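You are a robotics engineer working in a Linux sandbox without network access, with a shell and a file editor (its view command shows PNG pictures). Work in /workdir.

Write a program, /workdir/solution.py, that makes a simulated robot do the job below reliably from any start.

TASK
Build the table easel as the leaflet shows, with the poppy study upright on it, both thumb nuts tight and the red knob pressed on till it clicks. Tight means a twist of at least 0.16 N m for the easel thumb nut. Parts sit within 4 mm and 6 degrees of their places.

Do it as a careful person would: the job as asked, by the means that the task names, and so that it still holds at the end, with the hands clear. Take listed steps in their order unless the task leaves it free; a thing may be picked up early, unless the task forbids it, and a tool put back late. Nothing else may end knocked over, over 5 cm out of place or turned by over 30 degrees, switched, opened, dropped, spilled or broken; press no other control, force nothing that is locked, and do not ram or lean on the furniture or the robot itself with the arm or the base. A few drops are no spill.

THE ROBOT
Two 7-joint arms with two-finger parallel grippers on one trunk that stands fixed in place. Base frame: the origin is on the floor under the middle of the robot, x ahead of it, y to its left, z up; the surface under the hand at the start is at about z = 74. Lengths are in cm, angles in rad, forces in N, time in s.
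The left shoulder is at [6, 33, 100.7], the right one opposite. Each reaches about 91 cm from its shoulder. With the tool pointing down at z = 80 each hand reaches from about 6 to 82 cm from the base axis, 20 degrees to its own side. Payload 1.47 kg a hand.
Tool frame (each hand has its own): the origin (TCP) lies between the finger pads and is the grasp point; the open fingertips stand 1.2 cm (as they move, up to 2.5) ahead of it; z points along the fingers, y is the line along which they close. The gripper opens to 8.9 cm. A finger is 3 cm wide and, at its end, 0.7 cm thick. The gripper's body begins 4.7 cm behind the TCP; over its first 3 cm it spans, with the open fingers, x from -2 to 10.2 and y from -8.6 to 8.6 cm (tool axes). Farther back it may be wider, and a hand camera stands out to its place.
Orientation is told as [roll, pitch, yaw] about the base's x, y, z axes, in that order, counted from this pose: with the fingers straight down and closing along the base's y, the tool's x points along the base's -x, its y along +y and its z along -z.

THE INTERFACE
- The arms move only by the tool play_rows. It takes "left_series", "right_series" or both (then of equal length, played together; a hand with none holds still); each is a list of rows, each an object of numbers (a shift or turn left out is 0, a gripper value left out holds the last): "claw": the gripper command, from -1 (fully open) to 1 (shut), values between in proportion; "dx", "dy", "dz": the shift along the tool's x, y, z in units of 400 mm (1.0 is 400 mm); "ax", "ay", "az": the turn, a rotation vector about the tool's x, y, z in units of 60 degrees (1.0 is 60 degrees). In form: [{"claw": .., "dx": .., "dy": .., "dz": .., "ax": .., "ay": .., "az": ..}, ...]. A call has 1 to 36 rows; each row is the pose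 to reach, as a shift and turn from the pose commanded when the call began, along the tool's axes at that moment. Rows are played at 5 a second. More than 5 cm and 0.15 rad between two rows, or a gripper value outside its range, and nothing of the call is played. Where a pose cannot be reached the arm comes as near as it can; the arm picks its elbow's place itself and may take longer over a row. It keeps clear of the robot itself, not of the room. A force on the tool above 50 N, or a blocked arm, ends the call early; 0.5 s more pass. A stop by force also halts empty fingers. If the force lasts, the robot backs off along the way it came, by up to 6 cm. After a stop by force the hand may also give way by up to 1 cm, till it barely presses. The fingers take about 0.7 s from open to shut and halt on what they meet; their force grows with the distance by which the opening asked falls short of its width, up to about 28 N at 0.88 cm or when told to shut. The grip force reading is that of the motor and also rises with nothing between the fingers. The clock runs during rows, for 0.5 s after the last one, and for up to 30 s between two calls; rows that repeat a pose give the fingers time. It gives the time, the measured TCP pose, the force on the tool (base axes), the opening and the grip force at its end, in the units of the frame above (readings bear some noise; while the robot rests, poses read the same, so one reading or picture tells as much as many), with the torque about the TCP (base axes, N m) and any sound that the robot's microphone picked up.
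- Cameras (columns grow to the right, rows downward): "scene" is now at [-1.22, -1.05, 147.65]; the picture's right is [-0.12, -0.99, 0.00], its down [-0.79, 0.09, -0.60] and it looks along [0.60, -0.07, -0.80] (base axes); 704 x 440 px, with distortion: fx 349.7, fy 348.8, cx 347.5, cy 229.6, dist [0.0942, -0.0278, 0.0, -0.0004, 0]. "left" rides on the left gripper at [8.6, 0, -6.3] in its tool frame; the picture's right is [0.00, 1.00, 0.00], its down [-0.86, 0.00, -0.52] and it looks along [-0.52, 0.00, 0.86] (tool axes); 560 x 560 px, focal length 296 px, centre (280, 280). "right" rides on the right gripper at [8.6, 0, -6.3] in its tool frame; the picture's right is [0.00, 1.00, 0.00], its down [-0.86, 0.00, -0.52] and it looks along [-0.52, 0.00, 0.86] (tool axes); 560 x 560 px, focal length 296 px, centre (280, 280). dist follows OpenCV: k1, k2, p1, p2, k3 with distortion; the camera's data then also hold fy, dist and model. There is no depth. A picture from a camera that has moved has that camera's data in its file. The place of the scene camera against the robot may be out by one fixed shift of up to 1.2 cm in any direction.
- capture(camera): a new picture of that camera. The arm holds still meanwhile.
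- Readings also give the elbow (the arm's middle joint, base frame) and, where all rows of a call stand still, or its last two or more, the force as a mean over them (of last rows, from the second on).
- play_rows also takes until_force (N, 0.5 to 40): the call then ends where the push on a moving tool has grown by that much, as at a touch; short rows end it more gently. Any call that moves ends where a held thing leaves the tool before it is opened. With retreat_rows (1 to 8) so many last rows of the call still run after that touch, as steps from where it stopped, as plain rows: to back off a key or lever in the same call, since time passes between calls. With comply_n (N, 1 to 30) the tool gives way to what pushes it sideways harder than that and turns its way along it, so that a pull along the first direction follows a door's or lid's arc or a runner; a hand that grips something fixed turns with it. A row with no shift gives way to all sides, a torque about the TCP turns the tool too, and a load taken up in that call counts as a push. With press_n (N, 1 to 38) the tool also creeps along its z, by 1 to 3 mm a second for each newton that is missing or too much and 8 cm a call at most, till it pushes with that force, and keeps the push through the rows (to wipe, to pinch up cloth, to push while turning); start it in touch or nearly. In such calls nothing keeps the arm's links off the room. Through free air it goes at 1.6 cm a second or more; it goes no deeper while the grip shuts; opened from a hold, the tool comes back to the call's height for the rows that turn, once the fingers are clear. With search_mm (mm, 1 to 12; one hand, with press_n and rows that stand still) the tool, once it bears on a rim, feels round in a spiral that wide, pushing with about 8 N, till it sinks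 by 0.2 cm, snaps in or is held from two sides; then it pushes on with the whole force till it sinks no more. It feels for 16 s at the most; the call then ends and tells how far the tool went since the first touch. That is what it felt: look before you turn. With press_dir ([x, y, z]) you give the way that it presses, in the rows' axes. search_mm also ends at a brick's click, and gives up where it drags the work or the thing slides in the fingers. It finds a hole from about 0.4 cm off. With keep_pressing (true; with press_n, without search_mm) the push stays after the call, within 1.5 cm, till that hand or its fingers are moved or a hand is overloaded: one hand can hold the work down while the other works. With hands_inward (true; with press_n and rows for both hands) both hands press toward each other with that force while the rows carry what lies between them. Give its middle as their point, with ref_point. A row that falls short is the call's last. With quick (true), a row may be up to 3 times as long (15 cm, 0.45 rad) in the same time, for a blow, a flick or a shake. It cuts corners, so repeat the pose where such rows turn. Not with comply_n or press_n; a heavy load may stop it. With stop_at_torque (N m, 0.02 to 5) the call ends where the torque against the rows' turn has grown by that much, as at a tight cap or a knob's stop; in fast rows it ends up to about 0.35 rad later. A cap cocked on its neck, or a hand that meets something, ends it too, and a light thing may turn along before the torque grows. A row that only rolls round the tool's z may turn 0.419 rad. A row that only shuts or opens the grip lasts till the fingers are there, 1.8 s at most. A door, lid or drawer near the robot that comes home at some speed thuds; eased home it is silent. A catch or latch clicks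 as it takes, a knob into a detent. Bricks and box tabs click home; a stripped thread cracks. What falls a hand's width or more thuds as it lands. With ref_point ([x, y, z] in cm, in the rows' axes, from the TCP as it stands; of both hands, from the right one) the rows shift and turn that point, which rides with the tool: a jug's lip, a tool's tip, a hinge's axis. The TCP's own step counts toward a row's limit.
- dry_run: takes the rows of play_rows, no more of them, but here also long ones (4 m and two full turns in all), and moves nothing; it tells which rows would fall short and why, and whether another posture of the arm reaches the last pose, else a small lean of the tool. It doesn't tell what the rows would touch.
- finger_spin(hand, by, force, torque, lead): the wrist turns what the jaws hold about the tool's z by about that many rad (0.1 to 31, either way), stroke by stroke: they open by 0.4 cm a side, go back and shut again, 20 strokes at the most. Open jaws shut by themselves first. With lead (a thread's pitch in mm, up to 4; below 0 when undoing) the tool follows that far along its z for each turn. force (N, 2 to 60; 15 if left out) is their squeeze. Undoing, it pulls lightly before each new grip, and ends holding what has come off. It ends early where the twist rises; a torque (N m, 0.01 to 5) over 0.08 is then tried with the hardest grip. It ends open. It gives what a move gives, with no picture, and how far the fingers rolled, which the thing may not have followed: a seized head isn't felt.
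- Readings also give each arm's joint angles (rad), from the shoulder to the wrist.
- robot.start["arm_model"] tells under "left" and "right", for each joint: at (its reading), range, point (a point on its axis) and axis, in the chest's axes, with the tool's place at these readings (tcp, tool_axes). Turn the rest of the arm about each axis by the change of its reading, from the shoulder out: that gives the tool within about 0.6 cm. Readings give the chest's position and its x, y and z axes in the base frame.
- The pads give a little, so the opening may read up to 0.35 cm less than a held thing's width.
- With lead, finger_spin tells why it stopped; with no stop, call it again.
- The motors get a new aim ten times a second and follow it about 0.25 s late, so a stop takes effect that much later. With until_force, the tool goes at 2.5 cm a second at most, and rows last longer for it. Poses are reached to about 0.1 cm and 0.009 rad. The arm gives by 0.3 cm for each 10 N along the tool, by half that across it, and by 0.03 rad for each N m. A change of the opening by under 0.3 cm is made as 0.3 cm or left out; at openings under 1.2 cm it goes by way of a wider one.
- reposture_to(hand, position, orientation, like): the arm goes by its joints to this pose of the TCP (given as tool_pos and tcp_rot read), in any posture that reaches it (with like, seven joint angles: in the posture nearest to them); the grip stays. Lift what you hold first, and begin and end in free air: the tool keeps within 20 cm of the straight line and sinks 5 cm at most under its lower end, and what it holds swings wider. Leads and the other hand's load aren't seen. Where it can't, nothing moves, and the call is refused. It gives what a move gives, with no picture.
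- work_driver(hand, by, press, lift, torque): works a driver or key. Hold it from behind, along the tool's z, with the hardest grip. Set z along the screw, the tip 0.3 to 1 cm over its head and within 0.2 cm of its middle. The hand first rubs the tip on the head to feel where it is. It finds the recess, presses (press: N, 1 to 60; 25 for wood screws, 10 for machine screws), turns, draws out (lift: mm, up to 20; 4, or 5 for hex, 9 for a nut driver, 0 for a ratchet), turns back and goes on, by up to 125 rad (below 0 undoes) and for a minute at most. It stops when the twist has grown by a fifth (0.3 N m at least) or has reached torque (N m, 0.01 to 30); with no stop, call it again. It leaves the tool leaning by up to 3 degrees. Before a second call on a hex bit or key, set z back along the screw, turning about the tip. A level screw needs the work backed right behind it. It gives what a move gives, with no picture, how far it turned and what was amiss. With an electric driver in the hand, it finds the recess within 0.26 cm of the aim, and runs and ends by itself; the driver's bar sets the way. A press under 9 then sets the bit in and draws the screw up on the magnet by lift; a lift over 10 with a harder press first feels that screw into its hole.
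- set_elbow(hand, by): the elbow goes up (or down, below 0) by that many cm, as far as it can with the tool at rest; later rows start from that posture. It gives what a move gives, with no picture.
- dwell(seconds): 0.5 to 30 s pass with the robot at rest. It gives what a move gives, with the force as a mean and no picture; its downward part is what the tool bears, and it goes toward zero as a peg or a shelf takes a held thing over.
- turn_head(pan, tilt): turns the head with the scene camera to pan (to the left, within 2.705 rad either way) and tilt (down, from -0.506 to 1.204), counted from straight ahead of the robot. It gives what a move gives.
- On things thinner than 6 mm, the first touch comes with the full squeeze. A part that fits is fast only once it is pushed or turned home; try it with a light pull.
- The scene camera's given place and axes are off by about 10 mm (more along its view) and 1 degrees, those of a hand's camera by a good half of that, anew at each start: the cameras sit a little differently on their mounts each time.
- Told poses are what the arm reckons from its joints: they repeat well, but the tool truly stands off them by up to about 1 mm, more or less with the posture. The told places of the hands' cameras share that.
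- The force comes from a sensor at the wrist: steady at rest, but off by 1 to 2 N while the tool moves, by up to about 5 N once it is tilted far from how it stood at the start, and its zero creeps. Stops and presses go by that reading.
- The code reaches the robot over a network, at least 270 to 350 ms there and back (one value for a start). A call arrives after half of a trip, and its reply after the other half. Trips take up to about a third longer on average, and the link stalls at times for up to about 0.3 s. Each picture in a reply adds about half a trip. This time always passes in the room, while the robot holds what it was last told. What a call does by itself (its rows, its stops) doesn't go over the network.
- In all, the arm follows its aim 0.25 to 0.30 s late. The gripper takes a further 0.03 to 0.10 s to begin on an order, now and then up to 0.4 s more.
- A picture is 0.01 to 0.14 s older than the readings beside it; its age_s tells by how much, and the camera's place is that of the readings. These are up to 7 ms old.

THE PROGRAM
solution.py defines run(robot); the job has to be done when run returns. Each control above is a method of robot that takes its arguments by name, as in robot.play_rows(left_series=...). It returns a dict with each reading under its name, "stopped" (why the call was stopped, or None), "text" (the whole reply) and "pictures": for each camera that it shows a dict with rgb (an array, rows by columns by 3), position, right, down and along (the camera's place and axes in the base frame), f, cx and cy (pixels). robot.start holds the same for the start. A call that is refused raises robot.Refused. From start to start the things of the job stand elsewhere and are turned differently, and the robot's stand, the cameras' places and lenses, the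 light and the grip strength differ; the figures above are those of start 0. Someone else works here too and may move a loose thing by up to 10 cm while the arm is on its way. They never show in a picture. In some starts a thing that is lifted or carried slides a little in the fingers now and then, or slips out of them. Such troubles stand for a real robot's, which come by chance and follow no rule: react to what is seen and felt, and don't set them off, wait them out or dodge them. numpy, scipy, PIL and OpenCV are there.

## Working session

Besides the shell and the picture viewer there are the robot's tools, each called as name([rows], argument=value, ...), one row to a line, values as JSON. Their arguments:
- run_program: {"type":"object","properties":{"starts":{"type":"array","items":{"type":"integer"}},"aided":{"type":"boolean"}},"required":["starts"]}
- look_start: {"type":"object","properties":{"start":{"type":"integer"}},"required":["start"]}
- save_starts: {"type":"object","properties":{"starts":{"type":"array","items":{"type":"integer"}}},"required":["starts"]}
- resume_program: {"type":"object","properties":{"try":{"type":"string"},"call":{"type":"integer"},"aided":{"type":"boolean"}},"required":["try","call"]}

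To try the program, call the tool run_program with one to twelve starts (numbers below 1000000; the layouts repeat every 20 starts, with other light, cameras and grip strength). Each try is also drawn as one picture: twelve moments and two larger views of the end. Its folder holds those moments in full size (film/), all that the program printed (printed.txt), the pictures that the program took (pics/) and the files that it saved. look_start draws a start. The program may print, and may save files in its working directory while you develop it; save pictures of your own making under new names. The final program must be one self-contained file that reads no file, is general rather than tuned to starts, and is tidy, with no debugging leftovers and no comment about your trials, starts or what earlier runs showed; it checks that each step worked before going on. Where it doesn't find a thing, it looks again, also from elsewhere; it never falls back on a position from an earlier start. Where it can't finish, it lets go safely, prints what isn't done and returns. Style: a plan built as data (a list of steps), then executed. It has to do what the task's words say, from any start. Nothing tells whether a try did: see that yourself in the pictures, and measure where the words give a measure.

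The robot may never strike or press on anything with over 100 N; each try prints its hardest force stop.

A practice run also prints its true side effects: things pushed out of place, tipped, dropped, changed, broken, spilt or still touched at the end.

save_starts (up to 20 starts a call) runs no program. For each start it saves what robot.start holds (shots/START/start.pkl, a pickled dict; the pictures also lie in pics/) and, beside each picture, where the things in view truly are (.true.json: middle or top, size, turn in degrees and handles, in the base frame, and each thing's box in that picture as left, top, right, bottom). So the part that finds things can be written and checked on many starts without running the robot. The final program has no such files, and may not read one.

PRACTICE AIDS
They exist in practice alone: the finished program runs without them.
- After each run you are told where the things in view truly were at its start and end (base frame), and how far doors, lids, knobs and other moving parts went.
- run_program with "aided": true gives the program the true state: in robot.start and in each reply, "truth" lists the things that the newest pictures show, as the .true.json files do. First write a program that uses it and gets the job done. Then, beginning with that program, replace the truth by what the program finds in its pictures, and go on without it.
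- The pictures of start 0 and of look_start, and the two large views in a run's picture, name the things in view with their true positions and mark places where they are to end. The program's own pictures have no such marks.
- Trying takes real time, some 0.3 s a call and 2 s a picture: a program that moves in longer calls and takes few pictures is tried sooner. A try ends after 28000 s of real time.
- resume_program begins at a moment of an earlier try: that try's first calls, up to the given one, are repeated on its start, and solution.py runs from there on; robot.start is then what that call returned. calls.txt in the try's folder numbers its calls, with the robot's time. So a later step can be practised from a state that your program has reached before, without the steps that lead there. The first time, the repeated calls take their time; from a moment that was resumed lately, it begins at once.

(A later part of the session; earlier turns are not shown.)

run_program(starts=[100,101,102,103,104,105,106,107,108,109,110,111], aided=true)

```text
start 100: the program ran to its end; ended at 2750 s after 1275 calls; force stops 0; side effects: none; picture: runs/023_start100/film.png
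truly, at the start (base frame, cm): easel base middle [67.9, -10.3, 75.4], turned -70.0 degrees; easel upright middle [48.0, 31.8, 74.8], turned -68.0 degrees; easel brace middle [69.8, 6.6, 76.4], turned -80.0 degrees; shelf pin middle [43.4, -16.7, 76.0], turned -101.0 degrees; steel washer middle [41.9, -24.2, 75.6], turned -101.0 degrees; easel upright middle [61.0, 23.0, 74.8], turned -82.0 degrees; easel brace middle [76.5, 6.1, 76.4], turned -105.0 degrees; shelf pin middle [42.6, -20.4, 76.0], turned -101.0 degrees; steel washer middle [41.1, -27.9, 75.6], turned -101.0 degrees; easel ledge middle [51.7, 2.7, 75.1], turned -88.0 degrees; easel mast middle [61.3, 17.9, 74.5], turned -92.0 degrees; easel cross rail middle [36.8, 6.4, 74.6], turned 89.0 degrees; poppy study board middle [60.6, -36.3, 81.5], turned -66.0 degrees; top clamp middle [82.8, 20.4, 74.9], turned 176.0 degrees; small water pot middle [61.3, -51.4, 76.5], turned 131.0 degrees; brush beaker middle [51.0, -14.1, 77.1], turned 107.0 degrees
truly, at the end (base frame, cm): easel base middle [57.5, -2.2, 75.4], turned 1.0 degrees; easel upright middle [49.9, -0.3, 84.6], turned 180.0 degrees; easel brace middle [64.9, 2.9, 77.2], turned 1.0 degrees; steel washer middle [49.9, -0.4, 93.3], turned 69.0 degrees; easel upright middle [64.9, 0.0, 84.6], turned -179.0 degrees; easel brace middle [49.9, 2.6, 77.2], turned 1.0 degrees; steel washer middle [41.7, -25.6, 74.7], turned 72.0 degrees; easel ledge middle [57.5, -1.1, 81.8], turned 1.0 degrees; easel mast middle [57.4, -0.1, 87.0], turned -179.0 degrees; easel cross rail middle [57.3, -0.2, 92.6], turned 1.0 degrees; poppy study board middle [57.5, -2.2, 88.9], turned 1.0 degrees; top clamp middle [57.5, -0.7, 96.0], turned 1.0 degrees; small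 water pot middle [50.6, -7.4, 77.3], turned 2.0 degrees; brush beaker middle [64.6, -6.9, 77.9], turned 95.0 degrees; easel thumb nut middle [64.9, 0.0, 93.8], turned -100.0 degrees; easel thumb nut middle [49.9, -0.3, 94.1], turned 1.0 degrees
failed: right washer the base cannot be found
failed: red knob the knob can be neither set down nor handed over
done up to brush beaker t 2749.6 wall 8896

start 101: the program ran to its end; ended at 3366 s after 1420 calls; force stops 0; side effects: kit green was pushed out of place; picture: runs/023_start101/film.png
truly, at the start (base frame, cm): easel base middle [53.1, -20.8, 75.4], turned 93.0 degrees; easel upright middle [36.5, 20.7, 74.8], turned -110.0 degrees; easel brace middle [46.4, -4.9, 76.4], turned -59.0 degrees; shelf pin middle [32.7, -28.1, 76.0], turned -88.0 degrees; steel washer middle [32.9, -35.7, 75.6], turned -88.0 degrees; easel upright middle [40.1, 13.3, 74.8], turned -94.0 degrees; easel brace middle [64.0, -1.2, 76.4], turned -103.0 degrees; shelf pin middle [32.8, -31.9, 76.0], turned -88.0 degrees; steel washer middle [33.0, -39.5, 75.6], turned -88.0 degrees; easel ledge middle [38.5, -11.6, 75.1], turned -99.0 degrees; easel mast middle [44.0, 6.8, 74.5], turned -92.0 degrees; easel cross rail middle [28.9, -6.0, 74.6], turned -82.0 degrees; poppy study board middle [62.2, -45.3, 81.5], turned -66.0 degrees; top clamp middle [62.8, 7.4, 74.9], turned -36.0 degrees; small water pot middle [50.2, -39.4, 76.5], turned -55.0 degrees; brush beaker middle [39.6, -57.4, 77.1], turned -173.0 degrees
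truly, at the end (base frame, cm): easel base middle [50.9, -9.5, 75.4], turned 18.0 degrees; easel upright middle [43.2, -10.1, 84.7], turned 18.0 degrees; easel brace middle [56.6, -2.6, 77.2], turned 18.0 degrees; steel washer middle [57.5, -5.3, 93.3], turned -91.0 degrees; easel upright middle [57.5, -5.3, 84.6], turned 18.0 degrees; easel brace middle [42.3, -7.2, 77.2], turned 18.0 degrees; steel washer middle [43.3, -10.2, 93.4], turned -20.0 degrees; easel ledge middle [50.6, -8.6, 81.8], turned 18.0 degrees; easel mast middle [50.3, -7.7, 87.0], turned 18.0 degrees; easel cross rail middle [50.4, -7.8, 92.6], turned -161.0 degrees; poppy study board middle [62.2, -45.3, 81.5], turned -66.0 degrees; top clamp middle [62.8, 7.4, 74.9], turned -36.0 degrees; small water pot middle [50.2, -39.4, 76.5], turned -55.0 degrees; brush beaker middle [39.6, -57.4, 77.1], turned -173.0 degrees; easel thumb nut middle [34.0, -45.7, 74.6], turned -177.0 degrees; easel thumb nut middle [57.5, -5.3, 94.1], turned -55.0 degrees
failed: right thumb nut dev time limit
trouble: dev time limit
done up to left washer t 3366.1 wall 8792

start 102: the program ran to its end; ended at 1759 s after 848 calls; force stops 0; side effects: none; picture: runs/023_start102/film.png
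truly, at the start (base frame, cm): easel base middle [60.9, -11.0, 75.4], turned -75.0 degrees; easel upright middle [57.6, 29.9, 74.8], turned -90.0 degrees; easel brace middle [45.7, 6.0, 76.4], turned -65.0 degrees; shelf pin middle [41.0, -24.3, 76.0], turned -98.0 degrees; steel washer middle [39.9, -31.8, 75.6], turned -98.0 degrees; easel upright middle [50.7, 23.2, 74.8], turned -109.0 degrees; easel brace middle [64.1, 4.7, 76.4], turned -101.0 degrees; shelf pin middle [40.4, -28.1, 76.0], turned -98.0 degrees; steel washer middle [39.4, -35.6, 75.6], turned -98.0 degrees; easel ledge middle [43.4, -7.4, 75.1], turned -82.0 degrees; easel mast middle [48.6, 12.0, 74.5], turned -80.0 degrees; easel cross rail middle [34.2, -8.3, 74.6], turned 98.0 degrees; poppy study board middle [60.0, -34.1, 81.5], turned -89.0 degrees; top clamp middle [70.1, 11.1, 74.9], turned -112.0 degrees; small water pot middle [48.3, -30.3, 76.5], turned 3.0 degrees; brush beaker middle [40.2, -47.3, 77.1], turned 128.0 degrees
truly, at the end (base frame, cm): easel base middle [49.2, -7.2, 75.4], turned 6.0 degrees; easel upright middle [56.4, -4.4, 84.6], turned -175.0 degrees; easel brace middle [56.2, -1.5, 77.2], turned 6.0 degrees; shelf pin middle [41.6, -6.2, 80.4], turned 5.0 degrees; easel upright middle [41.6, -6.0, 84.6], turned -175.0 degrees; easel brace middle [41.2, -3.1, 77.2], turned 6.0 degrees; shelf pin middle [56.4, -4.4, 80.4], turned 3.0 degrees; steel washer middle [41.6, -6.1, 93.3], turned -32.0 degrees; easel ledge middle [49.1, -6.2, 81.8], turned 6.0 degrees; easel mast middle [49.0, -5.2, 87.0], turned 6.0 degrees; easel cross rail middle [49.0, -5.2, 92.6], turned -174.0 degrees; poppy study board middle [49.2, -7.2, 88.9], turned 6.0 degrees; top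 clamp middle [49.1, -5.7, 96.0], turned 6.0 degrees; small water pot middle [42.8, -12.8, 77.3], turned 41.0 degrees; brush beaker middle [56.8, -11.5, 77.9], turned 103.0 degrees; easel thumb nut middle [41.6, -6.0, 94.1], turned -179.0 degrees
done up to brush beaker t 1759.0 wall 6039

start 103: the program ran to its end; ended at 3304 s after 1566 calls; force stops 0; side effects: ea nut1 is still touched; picture: runs/023_start103/film.png
truly, at the start (base frame, cm): easel base middle [56.3, -15.9, 75.4], turned 10.0 degrees; easel upright middle [42.9, 26.2, 74.8], turned -96.0 degrees; easel brace middle [55.1, 1.1, 76.4], turned -77.0 degrees; shelf pin middle [32.3, -19.0, 76.0], turned -76.0 degrees; steel washer middle [34.1, -26.4, 75.6], turned -76.0 degrees; easel upright middle [45.2, 18.6, 74.8], turned -101.0 degrees; easel brace middle [65.7, 3.7, 76.4], turned -103.0 degrees; shelf pin middle [33.2, -22.7, 76.0], turned -76.0 degrees; steel washer middle [35.0, -30.1, 75.6], turned -76.0 degrees; easel ledge middle [36.9, -4.1, 75.1], turned -95.0 degrees; easel mast middle [49.9, 11.7, 74.5], turned -82.0 degrees; easel cross rail middle [28.5, -2.1, 74.6], turned -94.0 degrees; poppy study board middle [54.8, -37.5, 81.5], turned -90.0 degrees; top clamp middle [72.3, 18.3, 74.9], turned 42.0 degrees; small water pot middle [65.4, -31.7, 76.5], turned -65.0 degrees; brush beaker middle [34.2, -44.2, 77.1], turned 109.0 degrees
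truly, at the end (base frame, cm): easel base middle [54.2, -10.0, 75.4], turned -1.0 degrees; easel upright middle [46.7, -8.0, 84.6], turned 180.0 degrees; easel brace middle [61.7, -5.2, 77.2], turned 0.0 degrees; shelf pin middle [61.7, -8.1, 80.4], turned -1.0 degrees; steel washer middle [61.7, -8.1, 93.3], turned 23.0 degrees; easel upright middle [61.7, -8.1, 84.6], turned -1.0 degrees; easel brace middle [46.7, -5.0, 77.2], turned -1.0 degrees; shelf pin middle [46.7, -8.0, 80.4], turned -179.0 degrees; steel washer middle [41.1, -27.5, 74.1], turned -62.0 degrees; easel ledge middle [54.2, -9.0, 81.8], turned 0.0 degrees; easel mast middle [54.2, -8.0, 87.0], turned 0.0 degrees; easel cross rail middle [54.2, -8.0, 92.6], turned 180.0 degrees; poppy study board middle [54.8, -37.5, 81.5], turned -90.0 degrees; top clamp middle [72.3, 18.3, 74.9], turned 42.0 degrees; small water pot middle [65.4, -31.7, 76.5], turned -65.0 degrees; brush beaker middle [34.2, -44.2, 77.1], turned 109.0 degrees
failed: left washer the left arm cannot make way
failed: right thumb nut the nut does not meet its stud
failed: left thumb nut dev time limit
trouble: dev time limit
crash: Impasse('dev time limit')
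done up to right thumb nut t 3303.3 wall 8208

start 104: the program ran to its end; ended at 2442 s after 1115 calls; force stops 0; side effects: none; picture: runs/023_start104/film.png
truly, at the start (base frame, cm): easel base middle [71.3, -14.6, 75.4], turned -91.0 degrees; easel upright middle [59.1, 26.7, 74.8], turned -86.0 degrees; easel brace middle [60.2, 6.4, 76.4], turned -90.0 degrees; shelf pin middle [57.5, -21.2, 76.0], turned -97.0 degrees; steel washer middle [56.6, -28.8, 75.6], turned -97.0 degrees; easel upright middle [53.8, 20.1, 74.8], turned -103.0 degrees; easel brace middle [70.2, 8.3, 76.4], turned -88.0 degrees; shelf pin middle [57.1, -25.0, 76.0], turned -97.0 degrees; steel washer middle [56.2, -32.6, 75.6], turned -97.0 degrees; easel ledge middle [57.0, -7.0, 75.1], turned -85.0 degrees; easel mast middle [61.9, 13.0, 74.5], turned -86.0 degrees; easel cross rail middle [47.2, -1.3, 74.6], turned -81.0 degrees; poppy study board middle [74.5, -36.1, 81.5], turned -99.0 degrees; top clamp middle [86.0, 16.4, 74.9], turned 169.0 degrees; small water pot middle [65.1, -55.4, 76.5], turned -170.0 degrees; brush beaker middle [52.4, -39.8, 77.1], turned -9.0 degrees
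truly, at the end (base frame, cm): easel base middle [59.5, -7.5, 75.4], turned 4.0 degrees; easel upright middle [51.9, -6.0, 84.6], turned -177.0 degrees; easel brace middle [66.6, -2.0, 77.2], turned 4.0 degrees; shelf pin middle [51.9, -6.1, 80.4], turned -173.0 degrees; steel washer middle [66.9, -5.0, 93.3], turned -154.0 degrees; easel upright middle [66.9, -4.9, 84.6], turned -177.0 degrees; easel brace middle [51.7, -3.1, 77.2], turned 4.0 degrees; shelf pin middle [66.9, -5.0, 80.4], turned 3.0 degrees; steel washer middle [52.0, -6.1, 93.3], turned -90.0 degrees; easel ledge middle [59.5, -6.5, 81.8], turned 4.0 degrees; easel mast middle [59.5, -5.5, 87.0], turned -176.0 degrees; easel cross rail middle [59.5, -5.5, 92.6], turned 5.0 degrees; poppy study board middle [76.9, -27.0, 76.9], turned 38.0 degrees; top clamp middle [59.5, -6.0, 94.0], turned 4.0 degrees; small water pot middle [53.0, -12.9, 77.3], turned -142.0 degrees; brush beaker middle [66.9, -11.9, 77.9], turned -15.0 degrees
failed: poppy study the study cannot be found
done up to brush beaker t 2441.5 wall 8356

start 105: the program ran to its end; ended at 1484 s after 773 calls; force stops 0; side effects: none; picture: runs/023_start105/film.png
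truly, at the start (base frame, cm): easel base middle [51.8, -8.9, 75.4], turned -65.0 degrees; easel upright middle [41.7, 33.2, 74.8], turned -77.0 degrees; easel brace middle [42.3, 8.7, 76.4], turned -92.0 degrees; shelf pin middle [29.9, -15.2, 76.0], turned -86.0 degrees; steel washer middle [30.4, -22.7, 75.6], turned -86.0 degrees; easel upright middle [34.0, 25.6, 74.8], turned -104.0 degrees; easel brace middle [59.5, 8.3, 76.4], turned -115.0 degrees; shelf pin middle [30.1, -18.9, 76.0], turned -86.0 degrees; steel washer middle [30.7, -26.5, 75.6], turned -86.0 degrees; easel ledge middle [34.5, 5.3, 75.1], turned -92.0 degrees; easel mast middle [39.0, 19.4, 74.5], turned -91.0 degrees; easel cross rail middle [25.9, 2.4, 74.6], turned -84.0 degrees; poppy study board middle [48.0, -33.4, 81.5], turned -122.0 degrees; top clamp middle [59.7, 31.0, 74.9], turned -50.0 degrees; small water pot middle [27.4, -38.2, 76.5], turned -22.0 degrees; brush beaker middle [20.9, -22.0, 77.1], turned -47.0 degrees
truly, at the end (base frame, cm): easel base middle [54.5, -4.5, 75.4], turned 5.0 degrees; easel upright middle [61.8, -1.9, 84.7], turned -176.0 degrees; easel brace middle [61.6, 1.0, 77.2], turned 5.0 degrees; shelf pin middle [61.8, -1.8, 80.4], turned 1.0 degrees; steel washer middle [46.9, -3.4, 93.4], turned 139.0 degrees; easel upright middle [46.9, -3.3, 84.7], turned -175.0 degrees; easel brace middle [46.6, -0.3, 77.2], turned 5.0 degrees; shelf pin middle [46.9, -3.2, 80.4], turned 2.0 degrees; easel ledge middle [54.4, -3.6, 81.8], turned 5.0 degrees; easel mast middle [54.4, -2.6, 87.0], turned -175.0 degrees; easel cross rail middle [54.4, -2.7, 92.6], turned -175.0 degrees; poppy study board middle [54.5, -4.6, 88.9], turned 5.0 degrees; top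 clamp middle [54.5, -3.2, 96.0], turned 5.0 degrees; small water pot middle [48.0, -10.0, 77.3], turned 162.0 degrees; brush beaker middle [61.9, -8.8, 77.9], turned -44.0 degrees; easel thumb nut middle [46.9, -3.5, 94.6], turned 54.0 degrees
done up to brush beaker t 1483.5 wall 5028

start 106: the program ran to its end; ended at 2293 s after 1121 calls; force stops 0; side effects: none; picture: runs/023_start106/film.png
truly, at the start (base frame, cm): easel base middle [62.0, -4.9, 75.4], turned -77.0 degrees; easel upright middle [47.6, 28.9, 74.8], turned -93.0 degrees; easel brace middle [61.7, 15.0, 76.4], turned -107.0 degrees; shelf pin middle [39.9, -16.3, 76.0], turned -66.0 degrees; steel washer middle [43.1, -23.2, 75.6], turned -66.0 degrees; easel upright middle [47.5, 24.3, 74.8], turned -91.0 degrees; easel brace middle [61.5, 10.8, 76.4], turned -88.0 degrees; shelf pin middle [41.5, -19.7, 76.0], turned -66.0 degrees; steel washer middle [44.6, -26.7, 75.6], turned -66.0 degrees; easel ledge middle [44.1, 4.1, 75.1], turned -85.0 degrees; easel mast middle [45.7, 17.4, 74.5], turned -92.0 degrees; easel cross rail middle [35.3, 0.9, 74.6], turned -91.0 degrees; poppy study board middle [59.5, -28.0, 81.5], turned -89.0 degrees; top clamp middle [61.5, 26.5, 74.9], turned 76.0 degrees; small water pot middle [61.9, -45.8, 76.5], turned -111.0 degrees; brush beaker middle [49.7, -48.0, 77.1], turned 25.0 degrees
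truly, at the end (base frame, cm): easel base middle [54.7, -6.5, 75.4], turned 13.0 degrees; easel upright middle [47.0, -6.2, 84.6], turned 11.0 degrees; easel brace middle [61.0, 0.0, 77.2], turned 13.0 degrees; easel upright middle [61.6, -2.9, 84.6], turned 12.0 degrees; easel brace middle [46.3, -3.3, 77.2], turned 13.0 degrees; shelf pin middle [47.0, -6.1, 80.4], turned 12.0 degrees; easel ledge middle [54.5, -5.5, 81.8], turned 13.0 degrees; easel mast middle [54.3, -4.5, 87.0], turned -167.0 degrees; easel cross rail middle [54.2, -4.5, 92.6], turned 13.0 degrees; poppy study board middle [63.8, -53.9, 74.2], turned 102.0 degrees; top clamp middle [54.4, -5.1, 94.0], turned 13.0 degrees; small water pot middle [49.0, -12.9, 77.3], turned 139.0 degrees; brush beaker middle [62.7, -9.9, 77.9], turned 106.0 degrees; easel thumb nut middle [61.6, -2.9, 94.1], turned -160.0 degrees; easel thumb nut middle [47.0, -6.2, 94.1], turned -96.0 degrees; mast knob middle [54.3, -4.6, 99.6], turned -97.0 degrees
failed: poppy study no hand can get at the study
failed: top clamp the clamp slipped out of the fingers
done up to brush beaker t 2293.2 wall 7782

start 107: the program ran to its end; ended at 1672 s after 790 calls; force stops 0; side effects: ea pin1 on the floor; picture: runs/023_start107/film.png
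truly, at the start (base frame, cm): easel base middle [59.3, -10.6, 75.4], turned -97.0 degrees; easel upright middle [54.2, 28.1, 74.8], turned -63.0 degrees; easel brace middle [54.4, 4.3, 76.4], turned -103.0 degrees; shelf pin middle [45.0, -18.2, 76.0], turned -94.0 degrees; steel washer middle [44.5, -25.7, 75.6], turned -94.0 degrees; easel upright middle [43.5, 17.6, 74.8], turned -94.0 degrees; easel brace middle [69.7, 8.3, 76.4], turned -106.0 degrees; shelf pin middle [44.7, -21.9, 76.0], turned -94.0 degrees; steel washer middle [44.2, -29.5, 75.6], turned -94.0 degrees; easel ledge middle [42.0, -1.2, 75.1], turned -85.0 degrees; easel mast middle [51.6, 12.1, 74.5], turned -93.0 degrees; easel cross rail middle [34.1, -3.0, 74.6], turned -87.0 degrees; poppy study board middle [62.2, -36.7, 81.5], turned -98.0 degrees; top clamp middle [83.8, 4.7, 74.9], turned -104.0 degrees; small water pot middle [46.6, -36.9, 76.5], turned -31.0 degrees; brush beaker middle [44.7, -46.3, 77.1], turned -44.0 degrees
truly, at the end (base frame, cm): easel base middle [54.1, -6.9, 75.4], turned -2.0 degrees; easel upright middle [32.7, -9.7, 76.0], turned -12.0 degrees; easel brace middle [61.8, -2.2, 77.2], turned -2.0 degrees; shelf pin middle [61.7, -5.0, 80.4], turned 179.0 degrees; steel washer middle [44.5, -25.8, 75.6], turned -94.0 degrees; easel upright middle [61.7, -5.1, 84.6], turned 178.0 degrees; easel brace middle [46.7, -1.8, 77.2], turned -2.0 degrees; steel washer middle [44.2, -29.6, 75.6], turned -94.0 degrees; easel ledge middle [56.9, 30.0, 75.1], turned 0.0 degrees; easel mast middle [51.6, 12.1, 74.5], turned -93.0 degrees; easel cross rail middle [34.1, -3.0, 74.6], turned -87.0 degrees; poppy study board middle [62.2, -36.7, 81.5], turned -98.0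 degrees; top clamp middle [83.8, 4.7, 74.9], turned -104.0 degrees; small water pot middle [46.6, -36.9, 76.5], turned -31.0 degrees; brush beaker middle [44.7, -46.3, 77.1], turned -44.0 degrees; easel thumb nut middle [39.7, -59.3, 74.6], turned 155.0 degrees
failed: left pin the pin cannot be found
failed: ledge the upright is not where it was
trouble: the upright is not where it was
done up to left pin t 1671.7 wall 4252

start 108: the program ran to its end; ended at 2091 s after 913 calls; force stops 0; side effects: none; picture: runs/023_start108/film.png
truly, at the start (base frame, cm): easel base middle [59.0, -10.1, 75.4], turned -83.0 degrees; easel upright middle [44.7, 27.4, 74.8], turned -90.0 degrees; easel brace middle [51.9, 6.7, 76.4], turned -126.0 degrees; shelf pin middle [41.8, -17.4, 76.0], turned -83.0 degrees; steel washer middle [42.7, -24.9, 75.6], turned -83.0 degrees; easel upright middle [52.8, 19.7, 74.8], turned -102.0 degrees; easel brace middle [62.1, 5.8, 76.4], turned -70.0 degrees; shelf pin middle [42.2, -21.2, 76.0], turned -83.0 degrees; steel washer middle [43.1, -28.7, 75.6], turned -83.0 degrees; easel ledge middle [38.9, 0.0, 75.1], turned 72.0 degrees; easel mast middle [50.0, 13.0, 74.5], turned -90.0 degrees; easel cross rail middle [34.1, -29.4, 74.6], turned -99.0 degrees; poppy study board middle [64.8, -40.0, 81.5], turned -111.0 degrees; top clamp middle [66.5, 25.0, 74.9], turned 84.0 degrees; small water pot middle [49.3, -45.3, 76.5], turned -28.0 degrees; brush beaker middle [50.8, -35.9, 77.1], turned 172.0 degrees
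truly, at the end (base frame, cm): easel base middle [54.3, -7.6, 75.4], turned -21.0 degrees; easel upright middle [48.1, -3.1, 84.6], turned 158.0 degrees; easel brace middle [49.1, -0.3, 77.2], turned -21.0 degrees; easel ledge middle [54.7, -6.7, 81.8], turned -21.0 degrees; easel mast middle [55.1, -5.7, 87.0], turned 159.0 degrees; easel cross rail middle [55.1, -5.7, 92.6], turned -21.0 degrees; poppy study board middle [54.4, -7.5, 88.9], turned -21.0 degrees; top clamp middle [55.0, -6.2, 96.0], turned -21.0 degrees; small water pot middle [46.1, -9.7, 77.3], turned -162.0 degrees; brush beaker middle [59.1, -14.7, 77.9], turned 178.0 degrees; easel thumb nut middle [62.0, -8.4, 94.1], turned -157.0 degrees; easel thumb nut middle [48.1, -3.1, 94.1], turned -107.0 degrees; mast knob middle [55.2, -5.7, 99.6], turned -145.0 degrees; green tube middle [40.7, 40.1, 74.8], turned 8.0 degrees; yellow putty middle [52.3, 39.5, 74.8], turned -82.0 degrees; pin holder middle [42.4, -22.8, 75.0], turned -83.0 degrees
done up to brush beaker t 2091.2 wall 6929

start 109: the program ran to its end; ended at 3018 s after 1432 calls; force stops 0; side effects: none; picture: runs/023_start109/film.png
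truly, at the start (base frame, cm): easel base middle [70.8, -2.4, 75.4], turned -15.0 degrees; easel upright middle [63.8, 30.9, 74.8], turned -91.0 degrees; easel brace middle [63.7, 10.5, 76.4], turned -94.0 degrees; shelf pin middle [48.8, -16.4, 76.0], turned -90.0 degrees; steel washer middle [48.8, -24.0, 75.6], turned -90.0 degrees; easel upright middle [63.3, 24.3, 74.8], turned -95.0 degrees; easel brace middle [72.3, 10.5, 76.4], turned -95.0 degrees; shelf pin middle [48.8, -20.2, 76.0], turned -90.0 degrees; steel washer middle [48.8, -27.8, 75.6], turned -90.0 degrees; easel ledge middle [53.8, 0.5, 75.1], turned -90.0 degrees; easel mast middle [62.8, 14.5, 74.5], turned -88.0 degrees; easel cross rail middle [47.1, 2.4, 74.6], turned -85.0 degrees; poppy study board middle [66.0, -31.9, 81.5], turned -66.0 degrees; top clamp middle [88.8, 19.6, 74.9], turned -10.0 degrees; small water pot middle [56.3, -44.6, 76.5], turned -166.0 degrees; brush beaker middle [56.0, -36.4, 77.1], turned 39.0 degrees
truly, at the end (base frame, cm): easel base middle [54.1, -4.0, 75.4], turned -17.0 degrees; easel upright middle [61.8, -4.3, 84.6], turned 162.0 degrees; easel brace middle [48.4, 3.0, 77.2], turned -18.0 degrees; easel upright middle [47.5, 0.2, 84.6], turned 161.0 degrees; steel washer middle [61.9, -4.3, 93.3], turned -65.0 degrees; easel ledge middle [54.4, -3.0, 81.8], turned -17.0 degrees; easel mast middle [54.6, -2.1, 87.0], turned 163.0 degrees; easel cross rail middle [54.7, -2.1, 92.6], turned 163.0 degrees; poppy study board middle [77.6, -20.1, 74.2], turned -127.0 degrees; top clamp middle [54.5, -2.6, 94.0], turned -17.0 degrees; small water pot middle [45.9, -6.6, 77.3], turned -161.0 degrees; brush beaker middle [59.3, -10.8, 77.9], turned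 135.0 degrees; easel thumb nut middle [47.5, 0.2, 94.1], turned 33.0 degrees; easel thumb nut middle [61.8, -4.3, 94.1], turned 42.0 degrees; mast knob middle [54.6, -2.1, 99.6], turned -40.0 degrees; green tube middle [50.7, 45.1, 74.8], turned 8.0 degrees
failed: poppy study no hand can get at the study
failed: top clamp the clamp cannot be found
done up to brush beaker t 3017.8 wall 10513

start 110: the program ran to its end; ended at 1750 s after 850 calls; force stops 0; side effects: none; picture: runs/023_start110/film.png
truly, at the start (base frame, cm): easel base middle [63.2, -8.7, 75.4], turned -79.0 degrees; easel upright middle [46.7, 31.5, 74.8], turned -83.0 degrees; easel brace middle [53.2, 8.7, 76.4], turned -70.0 degrees; shelf pin middle [43.6, -15.3, 76.0], turned -96.0 degrees; steel washer middle [42.8, -22.8, 75.6], turned -96.0 degrees; easel upright middle [49.8, 23.9, 74.8], turned -81.0 degrees; easel brace middle [68.9, 10.4, 76.4], turned -107.0 degrees; shelf pin middle [43.2, -19.1, 76.0], turned -96.0 degrees; steel washer middle [42.4, -26.6, 75.6], turned -96.0 degrees; easel ledge middle [43.2, 2.7, 75.1], turned -94.0 degrees; easel mast middle [49.6, 17.0, 74.5], turned -83.0 degrees; easel cross rail middle [33.4, 17.4, 74.6], turned 88.0 degrees; poppy study board middle [61.4, -30.2, 81.5], turned -87.0 degrees; top clamp middle [70.5, 16.2, 74.9], turned -8.0 degrees; small water pot middle [52.8, -33.7, 76.5], turned -154.0 degrees; brush beaker middle [53.1, -44.5, 77.1], turned 32.0 degrees
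truly, at the end (base frame, cm): easel base middle [59.2, -6.8, 75.4], turned -18.0 degrees; easel upright middle [52.8, -2.5, 84.6], turned -19.0 degrees; easel brace middle [53.7, 0.3, 77.2], turned -18.0 degrees; shelf pin middle [52.7, -2.6, 80.4], turned -20.0 degrees; easel ledge middle [59.6, -5.8, 81.8], turned -18.0 degrees; easel mast middle [59.9, -4.8, 87.0], turned -18.0 degrees; easel cross rail middle [59.8, -4.9, 92.6], turned 162.0 degrees; poppy study board middle [59.3, -6.7, 88.9], turned -18.0 degrees; top clamp middle [59.7, -5.3, 96.0], turned -18.0 degrees; small water pot middle [51.1, -9.3, 77.3], turned 5.0 degrees; brush beaker middle [64.3, -13.7, 77.9], turned -81.0 degrees; easel thumb nut middle [52.8, -2.6, 94.1], turned -121.0 degrees; easel thumb nut middle [67.0, -7.2, 94.1], turned 76.0 degrees; mast knob middle [59.9, -4.8, 99.6], turned -47.0 degrees; green tube middle [40.7, 45.1, 74.8], turned 8.0 degrees; yellow putty middle [52.3, 44.5, 74.8], turned -82.0 degrees
done up to brush beaker t 1750.0 wall 6202

start 111: the program ran to its end; ended at 3306 s after 1511 calls; force stops 0; side effects: ea water is still touched; picture: runs/023_start111/film.png
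truly, at the start (base frame, cm): easel base middle [56.5, -4.7, 75.4], turned 78.0 degrees; easel upright middle [47.1, 29.2, 74.8], turned -100.0 degrees; easel brace middle [47.8, 13.9, 76.4], turned -106.0 degrees; shelf pin middle [33.3, -24.3, 76.0], turned -77.0 degrees; steel washer middle [35.0, -31.7, 75.6], turned -77.0 degrees; easel upright middle [42.7, 24.3, 74.8], turned -90.0 degrees; easel brace middle [56.8, 13.7, 76.4], turned -97.0 degrees; shelf pin middle [34.1, -28.0, 76.0], turned -77.0 degrees; steel washer middle [35.9, -35.4, 75.6], turned -77.0 degrees; easel ledge middle [40.5, 2.8, 75.1], turned -94.0 degrees; easel mast middle [45.8, 19.6, 74.5], turned -94.0 degrees; easel cross rail middle [32.4, 6.2, 74.6], turned -79.0 degrees; poppy study board middle [63.8, -35.6, 81.5], turned -81.0 degrees; top clamp middle [63.5, 13.4, 74.9], turned -64.0 degrees; small water pot middle [55.9, -24.6, 76.5], turned -90.0 degrees; brush beaker middle [53.9, -34.8, 77.1], turned 147.0 degrees
truly, at the end (base frame, cm): easel base middle [59.1, -9.0, 75.4], turned -7.0 degrees; easel upright middle [51.9, -6.2, 84.6], turned 172.0 degrees; easel brace middle [67.2, -5.0, 77.2], turned -7.0 degrees; steel washer middle [51.9, -6.3, 93.3], turned -89.0 degrees; easel brace middle [52.3, -3.3, 77.2], turned -7.0 degrees; steel washer middle [35.0, -35.7, 75.6], turned -74.0 degrees; easel ledge middle [59.3, -8.0, 81.8], turned -7.0 degrees; easel mast middle [59.4, -7.1, 87.0], turned 174.0 degrees; easel cross rail middle [59.4, -7.1, 92.6], turned -6.0 degrees; poppy study board middle [59.2, -9.1, 88.9], turned -7.0 degrees; top clamp middle [59.3, -7.6, 96.0], turned -6.0 degrees; small water pot middle [42.5, 6.0, 84.8], turned -17.0 degrees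; brush beaker middle [53.9, -34.8, 77.1], turned 147.0 degrees; easel thumb nut middle [51.9, -6.2, 94.1], turned -86.0 degrees; easel thumb nut middle [66.8, -8.0, 93.8], turned 58.0 degrees; mast knob middle [51.4, -14.1, 75.8], turned -35.0 degrees
failed: right washer there is no clear way for the left arm
failed: red knob no hand can get at the knob
failed: water pot the pot does not go in
trouble: dev time limit
crash: Impasse('dev time limit')
done up to red knob t 3305.8 wall 14028
```

```bash
cd /workdir; cat > sl.sh <<'EOF'
#!/bin/bash
# event list of runs
for r in "$@"; do echo "== $r"; grep -E "INJECT|STRESS|TROUBLE|GAVE UP|CRASH|found again|missed|hand over|making room|review:|clearing" runs/$r/dbg.txt | cut -c1-130 | awk '{k=$0; sub(/^ *[0-9]+ +[0-9.]+ /,"",k); if (k!=p) print; p=k}'; done
EOF
chmod +x sl.sh; ./sl.sh 023_start100 023_start101 023_start102
```

```text
== 023_start100
  18   41.8 clearing ledge
  25   72.4 INJECT drop ledge lift [51.674  2.714 80.239]
  26   73.7 TROUBLE the ledge slipped out of the fingers
  38   92.8 found again: ledge [51.744  3.034 73.949] [ 0.001 -0.     1.   ] True
  38   92.8 review: pin is doubtful
  38   92.8 clearing ledge
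  82  177.4 found again: base [59.572 -5.112 73.938] [0.002 0.002 1.   ] True
  94  198.7 making room nut 0.135 6.436
 101  212.1 INJECT drop nut lift [44.688 -3.276 79.911]
 102  213.5 TROUBLE the nut slipped out of the fingers
 117  237.2 found again: nut [44.654 -3.308 74.014] [-0.  0.  1.] True
 117  237.2 making room nut 0.065 6.531
 140  279.6 INJECT drop upright lift [51.159 21.696 80.073]
 141  280.9 TROUBLE the upright slipped out of the fingers
 153  298.5 found again: upright [51.153 21.688 74.761] [-0.    -1.     0.001] True
 219  417.0 found again: brace [69.849  6.523 74.   ] [ 0. -0.  1.] True
 286  531.6 INJECT drop brace swing [58.199 16.906 81.309]
 287  532.9 TROUBLE the brace slipped out of the fingers
 299  549.9 found again: brace [57.507 15.09  75.494] [0.004 0.975 0.224] False
 299  549.9 review: study is doubtful
 409  753.5 TROUBLE the ledge is no longer in the fingers
 410  754.2 TROUBLE the ledge slipped out of the fingers
 422  772.4 found again: ledge [ 49.23  -50.134  74.053] [ 0.001 -0.     1.   ] True
 465  848.5 INJECT drop mast swing [53.755 28.686 93.288]
 466  849.8 TROUBLE the mast slipped out of the fingers
 478  868.0 found again: mast [54.751 28.427 74.47 ] [-0. -1.  0.] True
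 519  940.1 missed
 576 1039.8 INJECT drop washer lift [ 41.844 -24.252  81.977]
 577 1041.1 TROUBLE the washer slipped out of the fingers
 591 1065.5 found again: washer [ 41.881 -24.336  75.539] [-0.001  0.001  1.   ] True
 591 1065.5 TROUBLE no hand reaches the place
 642 1184.3 TROUBLE the base cannot be found
 747 1425.4 STRESS FAIL right washer the base cannot be found
 758 1447.0 INJECT drop washer lift [ 41.033 -27.711  81.664]
 759 1448.2 TROUBLE the washer slipped out of the fingers
 778 1482.3 found again: washer [ 41.453 -26.154  74.611] [-0.016  0.121  0.993] False
 778 1482.3 review: base is doubtful
 786 1500.5 missed
 820 1584.9 found again: washer [ 41.778 -25.611  74.553] [-0.041 -0.118  0.992] False
 822 1592.2 TROUBLE no hand can get at the washer
 884 1891.5 INJECT drop nut lift [ 47.952 -35.719  78.898]
 885 1892.8 TROUBLE the nut slipped out of the fingers
 900 1919.1 found again: nut [ 48.061 -35.773  74.002] [0. 0. 1.] True
 939 2124.1 TROUBLE the study slipped out of the fingers
 951 2141.1 found again: study [ 60.405 -36.34   74.472] [-0.001  0.008  1.   ] True
 974 2198.1 found again: study [ 60.377 -36.39   74.581] [-0.001 -0.01   1.   ] True
1025 2290.8 INJECT drop clamp lift [52.856 17.926 80.564]
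1026 2292.1 TROUBLE the clamp slipped out of the fingers
1042 2317.6 found again: clamp [52.439 21.892 73.995] [0. 0. 1.] True
1086 2389.6 INJECT drop knob swing [53.404 12.073 94.444]
1087 2391.7 TROUBLE the knob slipped out of the fingers
1099 2410.2 found again: knob [76.881 11.402 74.903] [-0.    -0.994  0.11 ] True
1109 2428.3 TROUBLE the knob slipped out of the fingers
1121 2445.4 found again: knob [54.947 34.062 76.058] [-0.05  -0.63  -0.775] False
1141 2489.7 TROUBLE the knob can be neither set down nor handed over
1178 2573.2 STRESS FAIL red knob the knob can be neither set down nor handed over
1180 2579.6 TROUBLE the knob can be neither set down nor handed over
1207 2636.3 TROUBLE the knob slipped out of the fingers
1219 2652.7 found again: knob [67.357 11.643 74.713] [ 0.694 -0.705  0.149] False
== 023_start101
  17   40.6 clearing ledge
  33   86.9 clearing brace
  70  152.6 found again: base [49.925 -8.766 74.002] [ 0.    -0.001  1.   ] True
  70  152.6 review: pin is doubtful
 227  439.1 INJECT drop pin lift [ 32.719 -31.955  80.285]
 228  440.3 TROUBLE the pin slipped out of the fingers
 249  478.1 found again: pin [ 29.088 -32.108  74.81 ] [ 0.974  0.206 -0.095] False
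 435  812.2 INJECT drop washer swing [ 38.21  -39.042  89.326]
 436  813.6 TROUBLE the washer slipped out of the fingers
 450  838.8 found again: washer [34.632 35.168 74.   ] [ 0. -0.  1.] True
 512  981.8 TROUBLE the washer cannot be found
 550 1082.9 found again: washer [32.214 35.099 74.002] [-0.  0.  1.] True
 586 1182.5 found again: washer [34.692 34.733 74.773] [0.027 0.016 1.   ] False
 622 1281.2 found again: washer [32.32  35.041 74.698] [-0.061 -0.077 -0.995] False
 629 1303.4 missed
 667 1391.5 found again: washer [34.684 34.415 74.937] [-0.118  0.199  0.973] False
 685 1430.9 found again: washer [34.657 34.375 74.989] [-0.087  0.217  0.972] False
 691 1450.2 missed
 716 1500.9 found again: washer [34.66  35.085 74.776] [0.035 0.132 0.991] False
 720 1512.6 missed
 788 1680.2 TROUBLE the washer cannot be found
 807 1731.2 missed
 867 1879.8 found again: washer [32.714 35.785 74.003] [-0.  0.  1.] True
 875 1900.2 missed
 909 1977.8 found again: washer [34.268 37.338 74.809] [-0.498 -0.117  0.859] False
 946 2074.6 found again: washer [35.475 36.882 75.173] [-0.023 -0.112 -0.993] False
 970 2136.0 found again: washer [35.48 36.91 74.74] [-0.099  0.05   0.994] False
1006 2230.8 found again: washer [33.818 36.62  75.195] [-0.09   0.043 -0.995] False
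1011 2247.1 missed
1057 2362.0 found again: washer [33.158 37.178 74.49 ] [ 0.053  0.073 -0.996] False
1065 2382.2 missed
1099 2459.0 found again: washer [36.269 38.103 75.024] [-0.025 -0.11  -0.994] False
1099 2459.0 TROUBLE no washer could be taken up in a way that serves
1105 2474.8 missed
1181 2655.8 found again: washer [34.333 38.277 74.449] [0.042 0.066 0.997] False
1217 2751.6 found again: washer [34.687 39.026 73.999] [0. 0. 1.] True
1253 2849.7 found again: washer [35.294 38.712 74.937] [-0.338  0.071 -0.939] False
1258 2865.3 missed
1304 2979.5 found again: washer [34.713 39.051 74.002] [0. 0. 1.] True
1340 3073.9 TROUBLE the washer cannot be found
1366 3132.9 found again: washer [ 38.578 -38.611  74.   ] [0. 0. 1.] True
1417 3359.0 STRESS FAIL right thumb nut dev time limit
1417 3359.0 GAVE UP Traceback (most recent call last):
== 023_start102
  18   39.2 clearing ledge
  58  124.0 found again: base [50.878 -9.147 74.061] [-0.001 -0.     1.   ] True
  58  124.0 review: pin is doubtful
  65  140.1 missed
  94  192.1 found again: base [50.694 -8.703 74.057] [-0.002 -0.001  1.   ] True
 133  254.5 INJECT shift upright [41.253 26.351 74.875] [37.417 27.607 74.875]
 147  282.8 found again: upright [41.346 26.322 74.787] [ 0.001 -1.     0.   ] True
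 147  282.8 review: pin is doubtful
 172  322.5 INJECT shift brace [64.206  4.729 74.024] [63.703 10.455 74.024]
 211  388.1 found again: brace [64.117  4.676 73.996] [0. 0. 1.] True
 211  388.1 review: pin is doubtful
 348  618.3 TROUBLE the mast slipped out of the fingers
 367  647.4 found again: mast [36.444 11.824 74.489] [ 0. -1.  0.] True
 374  661.5 INJECT drop mast lift [36.516 11.809 81.681]
 375  662.7 TROUBLE the mast slipped out of the fingers
 392  690.5 found again: mast [35.845 15.047 74.496] [-0. -1. -0.] True
 516  899.9 INJECT drop washer lift [ 39.414 -35.649  79.914]
 517  901.1 TROUBLE the washer slipped out of the fingers
 532  925.5 found again: washer [ 39.296 -35.644  75.537] [-0.    -0.008  1.   ] True
 617 1334.8 missed
 632 1361.1 TROUBLE the study slipped out of the fingers
 668 1448.9 TROUBLE the study cannot be found
 691 1507.1 found again: study [ 60.292 -35.832  76.133] [0.286 0.002 0.958] False
 778 1656.0 INJECT drop pot lift [ 48.212 -30.289  81.662]
 779 1657.2 TROUBLE the pot slipped out of the fingers
 791 1673.3 found again: pot [ 45.152 -39.836  76.134] [ 0. -1.  0.] True
```

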